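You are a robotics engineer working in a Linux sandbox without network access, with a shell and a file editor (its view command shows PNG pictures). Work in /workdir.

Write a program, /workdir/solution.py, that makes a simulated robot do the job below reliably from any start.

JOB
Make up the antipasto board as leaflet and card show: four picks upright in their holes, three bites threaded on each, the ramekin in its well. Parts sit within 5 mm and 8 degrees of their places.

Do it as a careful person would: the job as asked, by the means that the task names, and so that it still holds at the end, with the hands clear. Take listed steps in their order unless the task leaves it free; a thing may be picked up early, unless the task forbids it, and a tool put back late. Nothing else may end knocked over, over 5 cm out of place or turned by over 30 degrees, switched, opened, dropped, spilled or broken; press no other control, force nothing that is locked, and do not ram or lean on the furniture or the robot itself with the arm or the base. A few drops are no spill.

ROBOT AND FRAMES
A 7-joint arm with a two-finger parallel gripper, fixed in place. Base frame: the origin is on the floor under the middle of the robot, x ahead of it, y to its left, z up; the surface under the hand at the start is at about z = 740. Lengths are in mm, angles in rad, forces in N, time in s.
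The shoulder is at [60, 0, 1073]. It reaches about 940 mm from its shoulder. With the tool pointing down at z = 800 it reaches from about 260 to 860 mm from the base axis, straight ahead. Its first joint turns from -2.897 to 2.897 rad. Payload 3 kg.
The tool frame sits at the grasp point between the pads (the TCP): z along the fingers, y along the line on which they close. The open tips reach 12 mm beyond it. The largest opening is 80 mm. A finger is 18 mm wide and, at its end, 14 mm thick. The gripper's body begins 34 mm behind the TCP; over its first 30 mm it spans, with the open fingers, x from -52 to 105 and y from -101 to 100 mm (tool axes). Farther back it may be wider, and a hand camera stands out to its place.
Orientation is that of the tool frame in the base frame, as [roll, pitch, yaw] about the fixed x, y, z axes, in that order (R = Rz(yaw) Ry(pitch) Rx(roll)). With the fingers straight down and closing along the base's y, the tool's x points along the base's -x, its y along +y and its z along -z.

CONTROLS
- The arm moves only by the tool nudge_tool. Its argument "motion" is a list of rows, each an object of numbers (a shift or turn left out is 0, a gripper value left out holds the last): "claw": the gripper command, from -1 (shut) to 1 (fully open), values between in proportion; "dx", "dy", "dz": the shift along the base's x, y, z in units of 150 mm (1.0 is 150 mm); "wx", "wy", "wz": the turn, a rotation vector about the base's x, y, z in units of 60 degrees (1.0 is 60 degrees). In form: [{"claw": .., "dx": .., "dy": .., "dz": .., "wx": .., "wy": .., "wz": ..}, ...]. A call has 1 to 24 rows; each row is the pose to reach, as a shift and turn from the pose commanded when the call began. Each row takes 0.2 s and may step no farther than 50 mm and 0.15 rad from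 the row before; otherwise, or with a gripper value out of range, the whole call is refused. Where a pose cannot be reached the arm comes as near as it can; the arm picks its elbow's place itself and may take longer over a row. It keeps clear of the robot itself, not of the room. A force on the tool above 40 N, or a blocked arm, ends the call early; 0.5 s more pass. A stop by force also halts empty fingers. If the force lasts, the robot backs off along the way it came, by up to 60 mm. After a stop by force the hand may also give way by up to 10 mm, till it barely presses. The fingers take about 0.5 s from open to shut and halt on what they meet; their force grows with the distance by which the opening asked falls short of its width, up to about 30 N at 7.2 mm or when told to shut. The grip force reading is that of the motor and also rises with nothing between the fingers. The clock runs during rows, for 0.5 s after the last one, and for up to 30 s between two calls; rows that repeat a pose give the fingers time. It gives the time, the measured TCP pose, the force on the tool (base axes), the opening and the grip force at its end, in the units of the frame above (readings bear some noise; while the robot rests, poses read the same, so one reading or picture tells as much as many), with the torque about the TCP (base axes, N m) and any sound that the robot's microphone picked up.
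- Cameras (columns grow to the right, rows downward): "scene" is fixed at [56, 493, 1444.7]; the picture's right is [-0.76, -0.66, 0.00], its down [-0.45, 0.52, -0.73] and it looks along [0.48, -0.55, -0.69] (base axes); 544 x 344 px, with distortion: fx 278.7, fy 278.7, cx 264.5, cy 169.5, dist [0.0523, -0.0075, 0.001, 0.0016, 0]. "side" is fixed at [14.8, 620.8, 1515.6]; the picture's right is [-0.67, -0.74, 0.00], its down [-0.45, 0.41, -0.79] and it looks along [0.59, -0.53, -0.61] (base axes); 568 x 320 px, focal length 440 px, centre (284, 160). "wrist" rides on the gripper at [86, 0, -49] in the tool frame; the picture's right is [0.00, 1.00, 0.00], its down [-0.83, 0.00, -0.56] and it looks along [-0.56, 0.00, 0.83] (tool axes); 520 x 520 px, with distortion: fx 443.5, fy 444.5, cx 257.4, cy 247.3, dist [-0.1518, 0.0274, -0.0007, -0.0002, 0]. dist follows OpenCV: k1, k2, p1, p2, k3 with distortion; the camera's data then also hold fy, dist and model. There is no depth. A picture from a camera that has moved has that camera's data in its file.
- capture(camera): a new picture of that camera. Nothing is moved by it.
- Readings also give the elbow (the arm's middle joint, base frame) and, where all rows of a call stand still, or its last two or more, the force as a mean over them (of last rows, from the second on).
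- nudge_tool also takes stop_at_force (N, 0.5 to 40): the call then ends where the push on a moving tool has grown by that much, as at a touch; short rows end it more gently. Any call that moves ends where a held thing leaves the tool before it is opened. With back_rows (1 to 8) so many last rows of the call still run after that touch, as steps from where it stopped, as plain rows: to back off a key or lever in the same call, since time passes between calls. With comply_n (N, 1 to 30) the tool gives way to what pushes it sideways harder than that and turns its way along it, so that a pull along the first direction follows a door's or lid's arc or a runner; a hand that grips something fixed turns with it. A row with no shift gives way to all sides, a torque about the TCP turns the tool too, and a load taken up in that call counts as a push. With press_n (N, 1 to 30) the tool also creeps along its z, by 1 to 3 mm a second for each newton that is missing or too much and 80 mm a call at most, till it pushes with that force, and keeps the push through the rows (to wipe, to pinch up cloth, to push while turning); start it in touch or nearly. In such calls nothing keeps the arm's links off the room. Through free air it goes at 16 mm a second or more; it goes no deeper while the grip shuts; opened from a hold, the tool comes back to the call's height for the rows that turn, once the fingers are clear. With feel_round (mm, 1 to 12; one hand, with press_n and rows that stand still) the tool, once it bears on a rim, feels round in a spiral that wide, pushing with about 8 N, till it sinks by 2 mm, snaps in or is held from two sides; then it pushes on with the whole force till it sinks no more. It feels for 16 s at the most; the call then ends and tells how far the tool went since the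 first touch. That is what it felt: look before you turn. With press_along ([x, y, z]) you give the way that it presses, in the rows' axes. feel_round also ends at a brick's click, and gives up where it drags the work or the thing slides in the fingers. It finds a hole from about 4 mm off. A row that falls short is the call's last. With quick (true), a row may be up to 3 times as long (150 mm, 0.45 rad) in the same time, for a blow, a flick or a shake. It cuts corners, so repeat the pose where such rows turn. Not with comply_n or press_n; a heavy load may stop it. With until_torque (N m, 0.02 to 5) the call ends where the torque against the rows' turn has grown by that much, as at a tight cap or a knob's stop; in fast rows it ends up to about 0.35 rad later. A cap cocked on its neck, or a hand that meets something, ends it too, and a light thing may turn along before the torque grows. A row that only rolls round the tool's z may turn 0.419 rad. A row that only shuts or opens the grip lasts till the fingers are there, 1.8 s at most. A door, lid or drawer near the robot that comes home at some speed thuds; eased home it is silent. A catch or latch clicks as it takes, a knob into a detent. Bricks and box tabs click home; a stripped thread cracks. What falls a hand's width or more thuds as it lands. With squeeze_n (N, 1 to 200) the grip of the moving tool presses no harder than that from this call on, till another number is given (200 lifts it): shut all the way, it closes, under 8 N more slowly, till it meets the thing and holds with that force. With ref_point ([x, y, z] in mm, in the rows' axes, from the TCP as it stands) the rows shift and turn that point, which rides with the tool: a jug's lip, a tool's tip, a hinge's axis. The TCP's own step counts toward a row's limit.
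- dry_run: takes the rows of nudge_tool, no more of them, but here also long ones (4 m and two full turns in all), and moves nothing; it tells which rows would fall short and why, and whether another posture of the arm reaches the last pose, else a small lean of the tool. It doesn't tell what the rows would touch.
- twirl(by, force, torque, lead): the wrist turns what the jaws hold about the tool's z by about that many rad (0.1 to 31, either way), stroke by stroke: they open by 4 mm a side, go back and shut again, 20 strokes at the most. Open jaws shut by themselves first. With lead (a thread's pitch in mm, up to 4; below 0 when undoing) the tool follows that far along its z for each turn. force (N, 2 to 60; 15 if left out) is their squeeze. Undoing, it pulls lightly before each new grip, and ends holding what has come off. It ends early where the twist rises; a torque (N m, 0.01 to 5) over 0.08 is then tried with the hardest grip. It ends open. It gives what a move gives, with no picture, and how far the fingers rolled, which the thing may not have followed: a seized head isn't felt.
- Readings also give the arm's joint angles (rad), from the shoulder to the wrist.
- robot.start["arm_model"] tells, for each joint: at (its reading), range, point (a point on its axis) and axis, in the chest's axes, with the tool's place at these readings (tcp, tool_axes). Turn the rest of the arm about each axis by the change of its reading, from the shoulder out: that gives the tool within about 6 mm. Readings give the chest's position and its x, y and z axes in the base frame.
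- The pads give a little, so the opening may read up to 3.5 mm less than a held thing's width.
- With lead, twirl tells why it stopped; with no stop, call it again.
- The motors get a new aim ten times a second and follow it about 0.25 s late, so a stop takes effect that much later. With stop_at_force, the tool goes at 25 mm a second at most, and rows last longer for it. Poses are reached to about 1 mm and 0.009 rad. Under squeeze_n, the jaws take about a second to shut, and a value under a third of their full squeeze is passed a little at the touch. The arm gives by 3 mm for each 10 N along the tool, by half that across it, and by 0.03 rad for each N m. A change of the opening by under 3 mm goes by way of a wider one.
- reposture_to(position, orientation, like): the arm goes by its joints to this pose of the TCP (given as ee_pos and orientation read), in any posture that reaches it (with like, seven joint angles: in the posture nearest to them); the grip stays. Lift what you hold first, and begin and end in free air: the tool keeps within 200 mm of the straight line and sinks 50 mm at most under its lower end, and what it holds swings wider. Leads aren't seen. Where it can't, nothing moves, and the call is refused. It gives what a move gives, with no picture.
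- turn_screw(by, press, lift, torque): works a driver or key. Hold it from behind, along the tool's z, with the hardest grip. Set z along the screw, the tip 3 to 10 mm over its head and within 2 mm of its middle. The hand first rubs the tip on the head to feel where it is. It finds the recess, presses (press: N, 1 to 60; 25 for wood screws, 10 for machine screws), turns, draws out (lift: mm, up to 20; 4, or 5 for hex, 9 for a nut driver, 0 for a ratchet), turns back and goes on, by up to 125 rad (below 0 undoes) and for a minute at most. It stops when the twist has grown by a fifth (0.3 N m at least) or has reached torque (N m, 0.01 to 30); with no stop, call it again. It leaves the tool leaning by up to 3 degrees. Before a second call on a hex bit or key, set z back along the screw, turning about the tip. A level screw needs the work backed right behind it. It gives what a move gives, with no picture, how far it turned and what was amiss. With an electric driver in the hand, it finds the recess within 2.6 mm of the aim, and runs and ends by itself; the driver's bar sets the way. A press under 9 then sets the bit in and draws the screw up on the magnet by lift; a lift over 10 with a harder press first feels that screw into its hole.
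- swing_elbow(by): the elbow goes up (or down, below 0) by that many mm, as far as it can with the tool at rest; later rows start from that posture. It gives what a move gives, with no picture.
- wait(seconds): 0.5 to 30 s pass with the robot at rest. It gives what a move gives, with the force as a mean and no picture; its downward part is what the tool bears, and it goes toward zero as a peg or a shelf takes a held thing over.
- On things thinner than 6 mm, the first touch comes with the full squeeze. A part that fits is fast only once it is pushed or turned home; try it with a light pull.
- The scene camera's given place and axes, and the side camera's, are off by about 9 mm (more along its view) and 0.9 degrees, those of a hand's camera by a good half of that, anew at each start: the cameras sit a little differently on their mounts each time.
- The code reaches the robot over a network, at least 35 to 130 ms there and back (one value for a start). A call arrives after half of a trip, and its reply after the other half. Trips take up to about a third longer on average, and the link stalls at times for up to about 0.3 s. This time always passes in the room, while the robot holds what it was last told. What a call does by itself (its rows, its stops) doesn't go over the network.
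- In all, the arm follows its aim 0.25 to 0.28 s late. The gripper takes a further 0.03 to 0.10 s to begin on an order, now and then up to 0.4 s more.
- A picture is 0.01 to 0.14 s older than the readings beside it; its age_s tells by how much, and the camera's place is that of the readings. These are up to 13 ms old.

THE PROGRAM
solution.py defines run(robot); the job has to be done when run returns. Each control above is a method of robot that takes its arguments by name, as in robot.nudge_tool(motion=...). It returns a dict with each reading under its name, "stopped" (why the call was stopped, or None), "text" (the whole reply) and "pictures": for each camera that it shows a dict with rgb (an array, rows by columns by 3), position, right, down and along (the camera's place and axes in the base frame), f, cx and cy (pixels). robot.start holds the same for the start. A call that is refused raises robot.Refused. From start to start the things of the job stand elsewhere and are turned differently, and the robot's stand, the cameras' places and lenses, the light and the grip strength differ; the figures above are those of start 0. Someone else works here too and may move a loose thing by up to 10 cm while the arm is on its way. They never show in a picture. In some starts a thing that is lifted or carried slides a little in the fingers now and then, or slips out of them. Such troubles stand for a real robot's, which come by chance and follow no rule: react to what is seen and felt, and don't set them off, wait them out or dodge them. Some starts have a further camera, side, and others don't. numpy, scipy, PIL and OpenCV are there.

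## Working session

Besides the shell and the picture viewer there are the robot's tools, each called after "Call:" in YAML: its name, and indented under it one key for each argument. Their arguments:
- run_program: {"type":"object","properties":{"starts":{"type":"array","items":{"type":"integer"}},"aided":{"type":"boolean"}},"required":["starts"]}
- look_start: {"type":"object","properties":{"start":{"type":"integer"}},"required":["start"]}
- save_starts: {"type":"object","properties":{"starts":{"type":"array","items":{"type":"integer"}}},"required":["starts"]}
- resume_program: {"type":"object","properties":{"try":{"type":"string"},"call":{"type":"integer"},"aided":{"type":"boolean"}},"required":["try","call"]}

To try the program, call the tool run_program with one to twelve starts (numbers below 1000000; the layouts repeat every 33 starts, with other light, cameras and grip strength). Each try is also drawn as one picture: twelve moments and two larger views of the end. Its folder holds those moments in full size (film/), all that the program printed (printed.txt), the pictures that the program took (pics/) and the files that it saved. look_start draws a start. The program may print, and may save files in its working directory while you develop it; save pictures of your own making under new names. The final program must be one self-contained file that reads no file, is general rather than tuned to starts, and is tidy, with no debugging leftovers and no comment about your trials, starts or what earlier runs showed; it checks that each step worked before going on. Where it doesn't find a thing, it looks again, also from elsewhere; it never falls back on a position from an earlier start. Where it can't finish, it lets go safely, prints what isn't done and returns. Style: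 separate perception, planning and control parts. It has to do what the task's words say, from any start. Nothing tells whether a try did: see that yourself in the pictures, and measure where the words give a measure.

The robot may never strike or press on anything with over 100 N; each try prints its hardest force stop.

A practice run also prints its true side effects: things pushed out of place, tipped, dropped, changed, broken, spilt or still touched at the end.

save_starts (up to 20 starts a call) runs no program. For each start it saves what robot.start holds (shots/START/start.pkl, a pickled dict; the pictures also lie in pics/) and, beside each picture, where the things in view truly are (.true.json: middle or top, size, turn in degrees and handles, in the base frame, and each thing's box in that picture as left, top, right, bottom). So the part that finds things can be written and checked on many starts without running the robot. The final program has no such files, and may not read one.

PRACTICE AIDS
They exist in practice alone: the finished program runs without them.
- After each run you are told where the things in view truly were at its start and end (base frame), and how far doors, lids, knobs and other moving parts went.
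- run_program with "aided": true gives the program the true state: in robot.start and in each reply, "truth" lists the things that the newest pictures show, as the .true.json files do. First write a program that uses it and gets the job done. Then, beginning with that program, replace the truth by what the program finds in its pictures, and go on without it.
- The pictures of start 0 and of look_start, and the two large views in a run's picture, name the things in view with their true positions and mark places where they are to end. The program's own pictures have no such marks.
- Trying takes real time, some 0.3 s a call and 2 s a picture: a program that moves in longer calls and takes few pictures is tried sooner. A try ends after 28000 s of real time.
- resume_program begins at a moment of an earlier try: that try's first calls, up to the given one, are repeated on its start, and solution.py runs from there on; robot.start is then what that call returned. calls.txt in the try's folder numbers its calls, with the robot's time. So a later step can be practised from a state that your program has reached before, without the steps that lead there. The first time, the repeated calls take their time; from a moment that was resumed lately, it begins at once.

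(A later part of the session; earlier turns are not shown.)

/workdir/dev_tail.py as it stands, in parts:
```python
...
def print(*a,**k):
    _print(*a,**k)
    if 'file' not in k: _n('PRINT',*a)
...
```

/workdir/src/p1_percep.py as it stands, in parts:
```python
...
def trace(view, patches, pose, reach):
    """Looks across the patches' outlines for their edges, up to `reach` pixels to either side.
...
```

```bash
cd /workdir && cat src/p1_percep.py
```

```text
# ======================================================================================
# Perception: finding things in the wrist camera's pictures and measuring their poses
# ======================================================================================

LOCKED = 1e-4       # spread of a pose parameter that a fit may not change
EDGE_SPREAD = 0.35  # pixels by which an outline may seem shifted outward or inward


class Camera:
    """The wrist camera: its lens, its white balance and its mount on the tool."""

    def __init__(self, picture, tool):
        self.focal = np.array([picture["f"], picture.get("fy", picture["f"])], float)
        self.centre = np.array([picture["cx"], picture["cy"]], float)
        self.dist = np.array(picture.get("dist", np.zeros(5)), float)
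        axes = np.column_stack([picture["right"], picture["down"], picture["along"]])
        self.mount = inverse(tool) @ make_pose(picture["position"], Rotation.from_matrix(axes).as_rotvec())
        self.slack = 6.0    # how far the mount may be off
        self.gain = grey_balance(picture["rgb"])
        rows, columns = np.indices(picture["rgb"].shape[:2])
        matrix = np.array([[self.focal[0], 0, self.centre[0]], [0, self.focal[1], self.centre[1]], [0, 0, 1]])
        pixels = np.dstack([columns, rows]).reshape(-1, 1, 2).astype(float)
        flat = cv2.undistortPointsIter(pixels, matrix, self.dist, None, None, (cv2.TERM_CRITERIA_COUNT, 15, 0))
        self.rays = np.dstack([flat.reshape(*rows.shape, 2), np.ones(rows.shape)]).astype(np.float32)

    def project(self, points):
        """Pixels of points in the camera's frame. Points behind it land far outside the picture."""
        depth = np.maximum(points[..., 2], 1e-3)
        x, y = np.clip(points[..., 0] / depth, -4, 4), np.clip(points[..., 1] / depth, -4, 4)
        k1, k2, p1, p2, k3 = self.dist
        r2 = x * x + y * y
        radial = 1 + r2 * (k1 + r2 * (k2 + r2 * k3))
        bent = (x * radial + 2 * p1 * x * y + p2 * (r2 + 2 * x * x),
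                y * radial + 2 * p2 * x * y + p1 * (r2 + 2 * y * y))
        return np.stack(bent, axis=-1) * self.focal + self.centre


class View:
    """One picture, white-balanced, with the tool pose at which it was taken."""

    def __init__(self, camera, rgb, tool, opening):
        self.camera, self.tool = camera, tool
        self.rgb = cv2.GaussianBlur((rgb * camera.gain).astype(np.float32), (0, 0), 0.6)
        self.free = np.ones(rgb.shape[:2], bool)
        self.free[:3] = self.free[-3:] = self.free[:, :3] = self.free[:, -3:] = False
        for box in finger_boxes(opening):
            self.free &= ~self.cover(transform(tool, box_corners(box + [[-camera.slack], [camera.slack]])))

    @property
    def pose(self):
        return self.tool @ self.camera.mount

    def project(self, points):
        return self.camera.project(transform(inverse(self.pose), points))

    def ray(self, pixel):
        """Unit vector, in base axes, through a pixel."""
        local = cv2.getRectSubPix(self.camera.rays, (1, 1), (float(pixel[0]), float(pixel[1])))[0, 0]
        return self.pose[:3, :3] @ local / norm(local)

    def at_height(self, pixel, z):
        ray, eye = self.ray(pixel), self.pose[:3, 3]
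        return eye + ray * (z - eye[2]) / min(ray[2], -0.05)

    def scale_at(self, point):
        """Pixels for each mm at a point."""
        return self.camera.focal[0] / norm(point - self.pose[:3, 3])

    def sample(self, image, pixels):
        """Bilinear samples of an image at a two-dimensional array of pixels."""
        return cv2.remap(image, pixels.astype(np.float32), None, cv2.INTER_LINEAR, borderMode=cv2.BORDER_REPLICATE)

    def shows(self, pixels):
        """Which of the pixels lie in the picture and beside the fingers."""
        index = np.clip(np.round(pixels).astype(int), 0, np.array(self.free.shape[::-1]) - 1)
        return self.free[index[..., 1], index[..., 0]]

    def cover(self, points):
        """Mask of the pixels that the convex body of these points covers."""
        mask = np.zeros(self.rgb.shape[:2], np.uint8)
        _, pixels, _ = outline(self, points, 6.0)
        if len(pixels) > 2:
            cv2.fillPoly(mask, [np.round(pixels).astype(np.int32)], 1)
        return mask > 0


# ---- colours

def chroma(rgb):
    """Log ratios of red and of blue to green; shadows hardly change them."""
    logs = np.log(rgb + 2.0)
    return logs[..., 0] - logs[..., 1], logs[..., 2] - logs[..., 1]


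def grey_balance(rgb):
    """Channel gains that make the table, the commonest dull colour in the picture, grey."""
    ratios = np.stack(chroma(cv2.GaussianBlur(rgb, (0, 0), 1.5)[: 2 * len(rgb) // 3: 3, ::3]), axis=-1).reshape(-1, 2)
    cast = np.zeros(2)
    for width in (0.12, 0.08, 0.05, 0.03, 0.03):
        weights = np.exp(-0.5 * (norm(ratios - cast) / width) ** 2) + 1e-12
        cast = weights @ ratios / weights.sum()
    return np.exp([-cast[0], 0.0, -cast[1]])


def ramp(values, zero, one):
    return np.clip((values - zero) / (one - zero), 0, 1)


def likeness(colour, rgb):
    """How much, from 0 to 1, white-balanced pixels look like a named colour."""
    red, blue = chroma(rgb)
    warmth = red / np.maximum(-blue, 0.05)
    if colour == "green":
        return ramp(-blue, 0.25, 0.55) * ramp(warmth, 0.06, -0.04)
    if colour == "yellow":
        return ramp(-blue, 0.3, 0.6) * ramp(warmth, -0.02, 0.08) * ramp(warmth, 0.38, 0.28)
    if colour == "wood":
        return ramp(-blue, 0.18, 0.36) * ramp(warmth, 0.12, 0.3) * ramp(warmth, 1.5, 1.0)
    if colour == "red":
        return ramp(red, 0.16, 0.38) * ramp(warmth, 1.1, 1.7) * ramp(blue, 0.15, 0.0)
    if colour == "blue":
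        return ramp(-red, 0.06, 0.18) * ramp(blue, 0.02, 0.1)
    return ramp(np.abs(red - 0.03), 0.24, 0.12) * ramp(np.abs(blue + 0.1), 0.36, 0.2)


def edge_gate(colour, inside, outside):
    """How well the colours on both sides of a step suit the outline of a patch."""
    darker = (outside.sum(-1) - inside.sum(-1)) / (outside.sum(-1) + inside.sum(-1) + 15)
    if colour == "hole":
        return ramp(darker, 0.02, 0.12)
    if colour == "rim":
        return likeness("wood", outside) * ramp(darker, -0.1, 0.08)
    if colour == "white":
        alike = ramp(darker, -0.06, 0.0) * ramp(chroma(outside)[1] - chroma(inside)[1], 0.07, 0.02)
        return likeness(colour, inside) * (1 - 0.8 * likeness(colour, outside) * alike)
    return likeness(colour, inside) * (1 - 0.75 * likeness(colour, outside))


# ---- fitting a shape to the edges in pictures

def outline(view, points, spacing):
    """Points evenly spaced round the silhouette of a convex body, their pixels and outward normals."""
    local = transform(inverse(view.pose), points)
    points, local = points[local[:, 2] > 5], local[local[:, 2] > 5]
    if len(points) < 3:
        return np.zeros((0, 3)), np.zeros((0, 2)), np.zeros((0, 2))
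    flat = local[:, :2] / local[:, 2:] * view.camera.focal
    ring = cv2.convexHull(flat.astype(np.float32), returnPoints=False).ravel()
    ring = np.append(ring, ring[0])
    run = np.append(0, np.cumsum(norm(np.diff(flat[ring], axis=0))))
    marks = np.linspace(0, run[-1], int(np.clip(run[-1] / spacing, 12, 600)), endpoint=False)
    spots, ahead = (np.column_stack([np.interp(at, run, axis) for axis in points[ring].T])
                    for at in (marks, marks + 0.3))
    pixels = view.project(spots)
    tangents = view.project(ahead) - pixels
    return spots, pixels, tangents[:, ::-1] * [1, -1] / (norm(tangents)[:, None] + 1e-9)


def trace(view, patches, pose, reach):
    """Looks across the patches' outlines for their edges, up to `reach` pixels to either side.

    Gives rows of: point on the thing (3), edge pixel (2), normal (2), strength and 1 for a hole's edge.
    """
    found = [np.zeros((0, 9))]
    offsets = np.arange(-reach - 2.5, reach + 2.6, 0.5)
    for patch in patches:
        points = transform(pose, patch.points)
        sight = view.pose[:3, 3] - points.mean(axis=0)
        if patch.facing and patch.facing * pose[:3, 2] @ sight < 0.3 * norm(sight):
            continue
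        spots, pixels, normals = outline(view, points, 2.0 if patch.colour == "hole" else 4.0)
        seen = view.shows(pixels + 2 * normals) & view.shows(pixels - 2 * normals)
        if not seen.any():
            continue
        spots, pixels, normals = spots[seen], pixels[seen], normals[seen]
        across = pixels[:, None] + normals[:, None] * offsets[:, None]
        profile = view.sample(view.rgb, across)
        step = norm(profile[:, 7:-3] - profile[:, 3:-7]) / (norm(profile).mean(axis=1, keepdims=True) + 15)
        gate = edge_gate(patch.colour, profile[:, :-10], profile[:, 10:]) * view.shows(across[:, 5:-5])
        nearness = np.exp(-0.5 * (offsets[5:-5] / (reach + 2)) ** 2)
        best = np.argmax(step * gate * nearness, axis=1).clip(1, step.shape[1] - 2)
        rows = np.arange(len(best))
        before, peak, after = (step[rows, best + i] for i in (-1, 0, 1))
        fine = np.clip((after - before) / np.maximum(4 * peak - 2 * before - 2 * after, 1e-6), -1, 1)
        edge = pixels + normals * (offsets[5:-5][best] + 0.5 * fine)[:, None]
        strength = gate[rows, best] * ramp(peak, 0.03, 0.14)
        of_hole = np.full(len(best), patch.facing != 0)
        found.append(np.column_stack([transform(inverse(pose), spots), edge, normals, strength, of_hole]))
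    return np.concatenate(found)


@dataclass(eq=False)
class Fit:
    pose: np.ndarray
    hits: float         # outline points that met their edge
    tried: int          # outline points that were in view

    @property
    def share(self):
        return self.hits / max(self.tried, 12)

    @property
    def merit(self):
        return self.hits - 0.4 * self.tried


def fit(views, patches, pose, spread, reaches=(9, 5, 3, 2), frame=None, mount_spread=None):
    """Moves a shape until its outlines lie on the edges in the views.

    `spread` is the expected error of the pose along and about the axes of `frame` (the pose itself
    if left out). With `mount_spread` the camera's mount is corrected in the same fit. Blur makes
    bodies and holes look a little wider or narrower than they are, so that is fitted too.
    """
    camera = views[0].camera
    frame = pose if frame is None else frame
    in_frame, mount = inverse(frame) @ pose, camera.mount
    spread = np.array([*spread, *(mount_spread or ()), EDGE_SPREAD, 2 * EDGE_SPREAD], float)
    loose = np.flatnonzero(spread > LOCKED)
    change = np.zeros(len(spread))

    def pose_at(x):
        return frame @ make_pose(x[:3], x[3:6]) @ in_frame

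    def mount_at(x):
        return mount @ make_pose(x[6:9], x[9:12]) if mount_spread else mount

    def misfit(x, edges):
        shape, eye, gaps = pose_at(x), mount_at(x), []
        for view, rows in zip(views, edges):
            pixels = camera.project(transform(inverse(view.tool @ eye) @ shape, rows[:, :3]))
            gaps.append(((pixels - rows[:, 3:5]) * rows[:, 5:7]).sum(axis=1) + np.where(rows[:, 8], x[-1], x[-2]))
        return np.concatenate(gaps)

    for reach in reaches:
        edges = [trace(view, patches, pose_at(change), reach) for view in views]
        strength = np.concatenate(edges)[:, 7]
        errors = misfit(change, edges)
        probes = change + 1e-4 * np.eye(len(spread))[loose]
        slopes = np.column_stack([(misfit(probe, edges) - errors) / 1e-4 for probe in probes])
        step = np.zeros(len(loose))
        for scale in (reach, reach / 2, reach / 3, reach / 3):
            weighted = slopes.T * strength / (1 + ((errors + slopes @ step) / scale) ** 2) / (0.6 + reach / 4) ** 2
            prior = spread[loose] ** -2
            step = -np.linalg.solve(weighted @ slopes + np.diag(prior), weighted @ errors + prior * change[loose])
        change[loose] += step
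        errors = errors + slopes @ step
        camera.mount = mount_at(change)
    return Fit(pose_at(change), float(strength @ np.exp(-0.5 * (errors / 1.2) ** 2)), len(errors))


# ---- the furniture: boards, leaflet and card

MAP_CELL, MAP_REACH = 4.0, 1100.0
MAP_POINTS = np.dstack(np.meshgrid(np.arange(-300, MAP_REACH, MAP_CELL), np.arange(-MAP_REACH, MAP_REACH, MAP_CELL)))


def ground_map(views, z, feature):
    """The mean of a feature of the views on a level plane; 0 where no view shows it."""
    points = np.dstack([MAP_POINTS, np.full(MAP_POINTS.shape[:2], z)])
    total, weight = np.zeros((2,) + points.shape[:2], np.float32)
    for view in views:
        pixels = view.project(points)
        shown = view.shows(pixels) & (norm(MAP_POINTS) < MAP_REACH)
        central = shown * np.exp(-(norm(pixels - view.camera.centre) / 150) ** 2)
        total += central * view.sample(feature(view).astype(np.float32), pixels)
        weight += central
    return total / (weight + 1e-6)


def best_match(ground, areas, yaws, allowed=None):
    """Best place and yaw of a pattern of weighted rectangles (x0, x1, y0, y1, weight) on a map."""
    half = int(max(np.hypot(max(abs(a[0]), abs(a[1])), max(abs(a[2]), abs(a[3]))) for a in areas) / MAP_CELL) + 1
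    grid_x, grid_y = np.meshgrid(*[np.arange(-half, half + 1) * MAP_CELL] * 2)
    best = (-np.inf, None, 0.0)
    for yaw in yaws:
        x, y = np.cos(yaw) * grid_x + np.sin(yaw) * grid_y, np.cos(yaw) * grid_y - np.sin(yaw) * grid_x
        masks = [((x >= x0) & (x < x1) & (y >= y0) & (y < y1), weight) for x0, x1, y0, y1, weight in areas]
        score = cv2.filter2D(ground, -1, sum(weight * mask / mask.sum() for mask, weight in masks).astype(np.float32))
        if allowed:
            score[~allowed(yaw)] = -np.inf
        cell = np.unravel_index(np.argmax(score), score.shape)
        best = max(best, (score[cell], MAP_POINTS[cell], yaw), key=lambda match: match[0])
    return best


def level_spread(shift, yaw):
    return (shift, shift, LOCKED, LOCKED, LOCKED, yaw)


def find_slab(views, body, size):
    """Pose of the top of a board that lies on the table, or None."""
    top = TABLE_Z + size[2]
    ground = ground_map(views, top, lambda view: likeness(body.colour, view.rgb))
    x, y = size[:2] / 2
    areas = [(-x, x, -y, y, 1.0)] + [(*sides, -0.25) for sides in ((x + 12, x + 40, -y, y), (-x - 40, -x - 12, -y, y),
                                                                  (-x, x, y + 12, y + 40), (-x, x, -y - 40, -y - 12))]
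    score, place, yaw = best_match(ground, areas, np.arange(0, np.pi, 0.07))
    if score < 0.5:
        return None
    return fit(views, [body], yawed(yaw, (*place, top)), level_spread(20, 0.1), (20, 12, 6, 3)).pose


def find_board(views):
    """Pose of the wooden board, turned so that its x points to the well, or None."""
    def hole_hits(way):
        return sum(fit([view], BOARD_OPENINGS, way, level_spread(3, 0.01), (5, 3, 2)).hits for view in views)

    pose = find_slab(views, BOARD_BODY, BOARD_SIZE)
    return None if pose is None else max([pose, pose @ yawed(np.pi)], key=hole_hits)


def greyness(rgb):
< truncated lines 315-356 >
                 (0, 16, y + 4, y + 28, -0.2), (0, 16, -y - 28, -y - 4, -0.2)]
        score, place, yaw = best_match(ground, areas, np.arange(-1.6, 1.9, 0.05), faces_robot)
        if score > 0.2:
            face = Patch(panel_face(*size), "white")
            pose = fit(views, [face], yawed(yaw, (*place, TABLE_Z)), level_spread(8, 0.04), (6, 4, 3)).pose
            panels.append((pose, size))
            ground[(local(pose)[..., 0] > -10) & (np.abs(local(pose)[..., 1]) < y + 5)] = 0
    return panels


def calibrate(views, overviews, board):
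    """Corrects the camera's mount and the board's pose together, on the board's holes; None if they don't fit.

    The close views settle all but the turn about the vertical, which takes the widely spaced overviews.
    """
    refine = partial(fit, mount_spread=(6, 6, 6, 0.012, 0.012, 0.012))
    rough = refine(views, [BOARD_BODY], board, level_spread(15, 0.05), (24, 14, 8, 4))
    close = refine(views, BOARD_OPENINGS, rough.pose, level_spread(3, 0.02), (5, 3, 2, 2))
    if close.share <= 0.4:
        return None
    return refine(views + overviews, BOARD_OPENINGS, close.pose, level_spread(3, 0.02), (3, 2, 2)).pose


# ---- loose things

def blob_radius(kind):
    """Radius of the largest circle within the coloured part of a thing."""
    return {PICK: FOOT_RADIUS, SALAMI: 14.0, CHEESE: 11.5}.get(kind, kind.width / 2)


def resting_pose(view, pixel, height, world):
    """Upright pose whose origin shows at a pixel and is a given height over the surface under it."""
    place = view.at_height(pixel, TABLE_Z + 8 + height)
    return make_pose(view.at_height(pixel, world.support_z(place) + height))


def fit_outline(view, kind, pose):
    """Slides a thing along the surface that it rests on until it suits a view."""
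    reach, level = np.clip(6 * view.scale_at(pose[:3, 3]), 5, 20), make_pose(pose[:3, 3])
    return fit([view], visible_patches(kind, pose), pose, level_spread(4, LOCKED), (reach, reach / 2, 2), level)


def pick_at(view, pixel, world):
    """Pose of a pick whose foot shows at a pixel. Its stem tells whether it stands or lies; None without a stem."""
    def stem_share(pose):
        return fit([view], PICK.patches[1:], pose, level_spread(0.5, LOCKED), (3, 2), make_pose(pose[:3, 3])).share

    foot_z = TABLE_Z + SOCKET_SIZE[2] - SOCKET_DEPTH
    upright = make_pose((*view.at_height(pixel, foot_z + 22)[:2], foot_z + PICK.height / 2))
    standing = fit_outline(view, PICK, upright).pose
    share = stem_share(standing)
    if share > 0.2:
        return standing
    rest = resting_pose(view, pixel, FOOT_RADIUS, world)
    laid = make_pose(turn=(0, np.pi / 2, 0)) @ make_pose((PICK.height - FOOT_LENGTH) / 2 * UP)
    feet = [fit([view], PICK.patches[:1], rest @ yawed(yaw) @ laid, level_spread(3, 0.3), (6, 3), rest)
            for yaw in np.arange(6) * np.pi / 6]
    foot = max(feet, key=lambda f: f.merit).pose @ inverse(laid)
    lying = max((fit([view], PICK.patches, foot @ yawed(yaw) @ laid, level_spread(2, 0.1), (14, 6, 3, 2), foot).pose
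                 for yaw in (0, np.pi)), key=stem_share)
    return lying if stem_share(lying) > share + 0.12 else standing if share > 0.08 else None


def disc(size):
    return cv2.getStructuringElement(cv2.MORPH_ELLIPSE, (size, size))


def prominence(values, size):
    """How far a spot up to a given size in pixels stands out from its surroundings."""
    return values - cv2.morphologyEx(cv2.blur(values, (5, 5)), cv2.MORPH_OPEN, np.ones((size, size), np.uint8))


def colour_mask(view, colour, scale, ground):
    """Pixels of a colour within a region, with specks, glints and bores filled in."""
    smooth = cv2.GaussianBlur(view.rgb, (0, 0), max(0.5, 0.7 * scale))
    red, blue = chroma(smooth)
    mask = ground & (likeness(colour, smooth) > 0.5)
    if colour == "white":       # must stand out from the table
        size = int(38 * scale)
        brighter, creamier = prominence(np.log(smooth.min(axis=2) + 5), size) > 0.3, prominence(-blue, size) > 0.07
        mask &= (blue < -0.03) & (brighter | creamier)
    if colour == "blue":        # deeper than the blue of the prep board
        mask = ndimage.binary_opening(mask & (blue - red > 0.52))
    gap = int((16 if colour == "blue" else 2.5) * scale) | 1
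    mask = cv2.morphologyEx(mask.astype(np.uint8), cv2.MORPH_CLOSE, disc(gap))
    for contour in cv2.findContours(mask, cv2.RETR_EXTERNAL, cv2.CHAIN_APPROX_SIMPLE)[0]:
        cv2.fillPoly(mask, [cv2.convexHull(contour) if colour == "blue" else contour], 1)
    return mask


def open_ground(view, world):
    """The pixels in which a loose thing could show."""
    ground = view.free.copy()
    for pose, size in world.panels:
        face = panel_face(size[0] + 8, size[1])
        ground &= ~view.cover(transform(pose, np.vstack([face, face * (-1, 1, 1) + (2 * face[-1, 0], 0, 0)])))
    for thing in world.placed():
        ground &= ~view.cover(transform(thing.pose, thing.kind.patches[0].points * 1.15))
    return ground


def spot_things(view, world):
    """The loose things that a view shows, each with a rough pose."""
    ground, things = open_ground(view, world), []
    scale = view.scale_at(view.at_height(view.camera.centre, TABLE_Z + 15))
    for colour in ("blue", "green", "yellow", "red", "white"):
        depth = cv2.distanceTransform(colour_mask(view, colour, scale, ground), cv2.DIST_L2, 5)
        rows, columns = np.indices(depth.shape)
        for _ in range(25):
            row, column = np.unravel_index(np.argmax(depth), depth.shape)
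            radius = depth[row, column]
            if radius < 2.0:
                break
            distance = np.hypot(rows - row, columns - column)
            blob = (distance < 1.6 * radius + 1) & (depth > 0)
            pixel = np.array([columns[blob].mean(), rows[blob].mean()])
            depth[distance < 1.9 * radius + 2] = 0
            whole = view.free[distance < 1.3 * radius + 1].all()
            if whole and world.table_margin(view.at_height(pixel, TABLE_Z + 15)) > -15:
                kind = name_blob(view, colour, pixel, radius, distance)
                pose = kind and confirm_blob(view, kind, pixel, world)
                if pose is not None:
                    things.append(Thing(kind, pose))
                    ground &= ~view.cover(transform(pose, kind.patches[0].points))
                    depth[~ground] = 0
    return things


def name_blob(view, colour, pixel, radius, distance):
    """The kind of thing that a blob of a colour and an inner radius (pixels) is, or None."""
    size = radius / view.scale_at(view.at_height(pixel, TABLE_Z + 18))
    core, ring = view.rgb[distance <= 0.8 * radius], view.rgb[(distance > 1.7 * radius) & (distance < 2.2 * radius + 1)]
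    if colour == "red":
        kind = PICK if size < 7.8 else TOMATO if chroma(core.mean(axis=0))[0] > 1.05 else SALAMI
    else:
        kind = {"green": OLIVE, "yellow": CHEESE, "white": MOZZARELLA, "blue": RAMEKIN}[colour]
    if not 0.6 < size / blob_radius(kind) < 1.5 or np.mean(likeness("red", ring) > 0.5) > 0.4 or core.max() < 20:
        return None
    return None if kind is MOZZARELLA and likeness("white", core).mean() < 0.6 else kind


def confirm_blob(view, kind, pixel, world):
    """Pose of the thing at a pixel, or None. Kinds whose colour occurs elsewhere too must also show their shape."""
    if kind is PICK:
        return pick_at(view, pixel, world)
    pose = resting_pose(view, pixel, kind.height / 2, world)
    if kind in (MOZZARELLA, RAMEKIN):
        result = fit_outline(view, kind, pose)
        return result.pose if result.share > 0.45 else None
    return pose


def update_things(world, view):
    """Brings the list of loose things up to date with a view."""
    seen, unseen = spot_things(view, world), list(world.things)
    pairs = [(norm(old.middle[:2] - new.middle[:2]), old, new)
             for old, new in product(unseen, seen) if old.kind is new.kind]
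    for distance, old, new in sorted(pairs, key=lambda pair: pair[0]):
        if distance < 26 and old in unseen and new in seen:
            old.pose, old.missed = new.pose, 0
            unseen.remove(old)
            seen.remove(new)
    for old in unseen:
        if in_full_view(view, old.kind, old.pose):
            taken = any(norm(old.middle - other.middle) < 15 for other in world.things + seen if other not in unseen)
            old.missed = old.missed + 1 if taken or fit_outline(view, old.kind, old.pose).share < 0.5 else 0
    world.things = [thing for thing in world.things if thing.missed < 2] + seen


def in_full_view(view, kind, pose):
    points = transform(pose, kind.patches[0].points)
    middle = points.mean(axis=0)
    return bool(view.shows(view.project(middle + 1.5 * (points - middle))).all())


def bore_axes(view, kind, centre):
    """Axes that the two darkest spots on a bite would stand for."""
    scale = view.scale_at(centre)
    grey = np.log(cv2.GaussianBlur(view.rgb.max(axis=2), (0, 0), 1.0 * scale) + 10)
    dips = cv2.morphologyEx(grey, cv2.MORPH_BLACKHAT, disc(int(10 * scale) | 1))
    rows, columns = np.indices(grey.shape)
    middle = view.project(centre[None])[0]
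    dips[np.hypot(columns - middle[0], rows - middle[1]) > 0.97 * kind.height / 2 * scale] = 0
    axes = []
    for _ in range(2):
        row, column = np.unravel_index(np.argmax(dips), dips.shape)
        if dips[row, column] < 0.08:
            break
        dips[np.hypot(columns - column, rows - row) < 5 * scale] = 0
        ray, offset = view.ray((column, row)), view.pose[:3, 3] - centre
        aside = offset - ray * (offset @ ray)
        axes.append(aside - ray * np.sqrt(max((kind.height / 2) ** 2 - aside @ aside, 0)))
    return axes


def measure_bite(views, kind, pose):
    """A bite's pose in any attitude, from its outline and its bore."""
    spins = (0, np.pi / 6, np.pi / 3) if kind.square else (0,)
    rough = [fit(views, kind.patches[:1], pose @ yawed(spin), (6, 6, 6, LOCKED, LOCKED, LOCKED), (12, 6, 3))
             for spin in spins]
    centre = max(rough, key=lambda f: f.merit).pose[:3, 3]
    axes = [UP] + [axis for view in views for axis in bore_axes(view, kind, centre)]
    starts = [along_axis(centre, axis, spin) for axis in axes for spin in spins]
    starts += [along_axis(centre, (np.cos(a), np.sin(a), 0)) for a in np.arange(6) * np.pi / 6]
    spread = (2, 2, 2, 0.2, 0.2, 0.3 if kind.square else LOCKED)
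    return max((fit(views, kind.patches, start, spread, (5, 3, 2, 2)) for start in starts), key=lambda f: f.merit)


def measure(views, thing):
    """The pose of a loose thing from close views, with its z pointing upward."""
    kind = thing.kind
    if kind not in BITES:
        spread = (5, 5, 5, 0.1, 0.1, 0.1) if is_lying(thing.pose) else (6, 6, 0.5, 0.01, 0.01, LOCKED)
        return fit(views, visible_patches(kind, thing.pose), thing.pose, spread, (14, 8, 4, 2, 2))
    best = measure_bite(views, kind, thing.pose)
    if best.pose[2, 2] < 0:
        best.pose = best.pose @ make_pose(turn=(np.pi, 0, 0))
    if tilt_of(best.pose) < 0.4:        # it would settle back on its end unless something props it up
        upright = yawed(np.arctan2(best.pose[1, 0], best.pose[0, 0]), best.pose[:3, 3])
        level = fit(views, kind.patches, upright, (2, 2, 2, LOCKED, LOCKED, 0.1 if kind.square else LOCKED), (3, 2))
        if level.hits > 0.8 * best.hits:
            return level
    return best


def above(patch, z):
    """The part of a patch over a height."""
    return Patch(np.maximum(patch.points, (-np.inf, -np.inf, z)), patch.colour)


def visible_patches(kind, pose):
    """The patches of a loose thing; for a standing pick, without the end that its socket hides."""
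    sunk = SOCKET_DEPTH - kind.height / 2
    return [above(patch, sunk) for patch in kind.patches] if stands_in_socket(kind, pose) else kind.patches


def board_patches(world):
    """What shows of the board as it stands: its body, its empty holes and the stems in the others."""
    picks, ramekin = world.steps[0], world.steps[-1][0]
    holes = [Patch(transform(slot.pose, PICK.patches[1].points), "wood") if slot.filled else hole
             for slot, hole in zip(picks, BOARD_HOLES)]
    return [BOARD_BODY] + holes + ([] if ramekin.filled else [BOARD_WELL])


def measure_held(view, kind, held, spread):
    """Pose of the held thing, given how far it may have moved sideways, down and about the pads' axis."""
    across, down, swing = spread
    pads = view.tool @ make_pose(turn=(0, np.arctan2(-view.tool[2, 0], -view.tool[2, 2]), 0))
    pivot = pads @ make_pose(transform(inverse(pads), (view.tool @ held)[None, :3, 3])[0] * (kind in BITES))
    turns = np.arange(-3, 4) * swing if swing > 0.1 else [0.0]
    slides = np.arange(0, min(kind.height / 2, 30), 6.0) if down > 2 else [0.0]
    leeway, fits = (across, LOCKED, down, 0.004, min(swing, 0.15), LOCKED), []
    for turn, slide in product(turns, slides):
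        start = pivot @ make_pose(slide * UP, (0, turn, 0)) @ inverse(pivot) @ view.tool @ held
        result = fit([view], kind.patches, start, leeway, (20, 10, 5, 3, 2), pivot)
        fits.append((result.merit - 3 * abs(turn) - 0.5 * slide, result))
    return max(fits, key=lambda pair: pair[0])[1]


def measure_tip(views, board, slot):
    """How far the tip of a bite's pick stands from over its hole, in base axes; None if the pick is gone."""
    hole = board @ make_pose((slot.pose[0, 3], 0, -HOLE_DEPTH))
    pick = hole @ make_pose(PICK.height / 2 * UP)
    bare = above(PICK.patches[1], slot.pose[2, 3] + HOLE_DEPTH - PICK.height / 2)
    result = fit(views, [bare], pick, (0.3, 0.3, LOCKED, 0.04, 0.04, LOCKED), (18, 12, 7, 4, 2), hole)
    if result.tried > 60 and result.share < 0.15:
        return None
    return (result.pose - pick)[:3] @ (0, 0, PICK.height / 2, 1) * (1, 1, 0) * (result.share > 0.3)


def colour_share(view, kind, pose):
    """How much of the place where a thing should be shows its colour; 0 if the view misses that place."""
    inner = view.cover(transform(pose, 0.8 * kind.patches[0].points))
    if np.count_nonzero(inner & view.free) < 0.5 * np.count_nonzero(inner) + 1:
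        return 0.0
    smooth = cv2.GaussianBlur(view.rgb, (0, 0), view.scale_at(pose[:3, 3]))
    return float(likeness(kind.colour, smooth[inner & view.free]).mean())


def sits_in_place(view, kind, place):
    """Whether a view shows a thing in its place on the board."""
    if kind in BITES:
        return colour_share(view, kind, place) > 0.55
    showing = above(kind.patches[0], (HOLE_DEPTH if kind is PICK else WELL_DEPTH) - kind.height / 2)
    result = fit([view], [showing], place, (1.0, 1.0, 2.0, 0.01, 0.01, LOCKED), (8, 4, 2))
    return result.share > 0.4 and norm((result.pose - place)[:3, 3]) < 4


def board_is_still_there(view, world):
    result = fit([view], board_patches(world), world.board, level_spread(3, 0.02), (8, 4, 2))
    return result.tried < 60 or result.share > 0.25 and norm((result.pose - world.board)[:3, 3]) < 3
```

```bash
cd /workdir && cat > t_share2.py <<'E'
import re,glob,collections,numpy as np
for runs in (('015','017','019'),('020','024')):
    out=[]
    for r in runs:
        for f in sorted(glob.glob(f'runs/{r}_start*/trace.txt')):
            L=open(f).read().split('\n'); kind=None; forced=False
            for i,l in enumerate(L):
                m=re.match(r'\s+measure (\w+) ',l)
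                if m: kind=m[1]; forced=False
                if 'TEST tilt' in l: forced=True
                m=re.match(r'\s+fit reach_round .*tilt (\d+) share ([\d.]+)/(\d+)',l)
                if m and (0.05<float(m[2])<0.6 or forced): out.append((float(m[2]),kind,int(m[1]),'F' if forced else '',f.split('/')[1][:3]+f.split('/')[1][9:]))
    print(runs); print(sorted(out))
E
python3 t_share2.py
```

```text
('015', '017', '019')
[(0.42, 'olive', 86, '', '01965'), (0.47, 'tomato', 11, '', '01545'), (0.51, 'tomato', 76, '', '01965'), (0.54, 'olive', 89, '', '01965'), (0.54, 'ramekin', 1, '', '01542'), (0.55, 'olive', 0, '', '01965'), (0.57, 'tomato', 89, '', '01965'), (0.59, 'olive', 85, '', '01965'), (0.59, 'tomato', 0, '', '01752')]
('020', '024')
[(0.25, 'olive', 22, 'F', '02477'), (0.28, 'olive', 22, 'F', '02474'), (0.36, 'olive', 22, 'F', '02476'), (0.37, 'olive', 22, 'F', '02483'), (0.38, 'olive', 22, 'F', '02074'), (0.39, 'salami', 16, 'F', '02474'), (0.4, 'olive', 22, 'F', '02077'), (0.41, 'cheese', 13, 'F', '02074'), (0.43, 'cheese', 13, 'F', '02481'), (0.43, 'salami', 16, 'F', '02076'), (0.44, 'cheese', 13, 'F', '02081'), (0.44, 'olive', 22, 'F', '02076'), (0.44, 'olive', 22, 'F', '02081'), (0.44, 'olive', 22, 'F', '02481'), (0.44, 'salami', 16, 'F', '02477'), (0.45, 'salami', 16, 'F', '02077'), (0.48, 'cheese', 13, 'F', '02477'), (0.48, 'salami', 16, 'F', '02476'), (0.49, 'cheese', 13, 'F', '02077'), (0.51, 'cheese', 13, 'F', '02076'), (0.52, 'cheese', 13, 'F', '02474'), (0.54, 'salami', 16, 'F', '02483'), (0.55, 'cheese', 13, 'F', '02476'), (0.55, 'cheese', 13, 'F', '02483'), (0.56, 'salami', 16, 'F', '02074'), (0.56, 'salami', 16, 'F', '02481'), (0.61, 'tomato', 16, 'F', '02076'), (0.63, 'tomato', 16, 'F', '02476'), (0.64, 'tomato', 16, 'F', '02077'), (0.65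, 'mozzarella', 20, 'F', '02474'), (0.65, 'salami', 16, 'F', '02081'), (0.66, 'mozzarella', 20, 'F', '02076'), (0.66, 'mozzarella', 20, 'F', '02476'), (0.66, 'mozzarella', 20, 'F', '02483'), (0.66, 'tomato', 16, 'F', '02481'), (0.67, 'mozzarella', 20, 'F', '02481'), (0.67, 'tomato', 16, 'F', '02074'), (0.68, 'tomato', 16, 'F', '02081'), (0.69, 'mozzarella', 20, 'F', '02074'), (0.69, 'mozzarella', 20, 'F', '02477'), (0.7, 'mozzarella', 20, 'F', '02077'), (0.71, 'tomato', 16, 'F', '02474'), (0.71, 'tomato', 16, 'F', '02477'), (0.71, 'tomato', 16, 'F', '02483'), (0.95, 'mozzarella', 20, 'F', '02081')]
```

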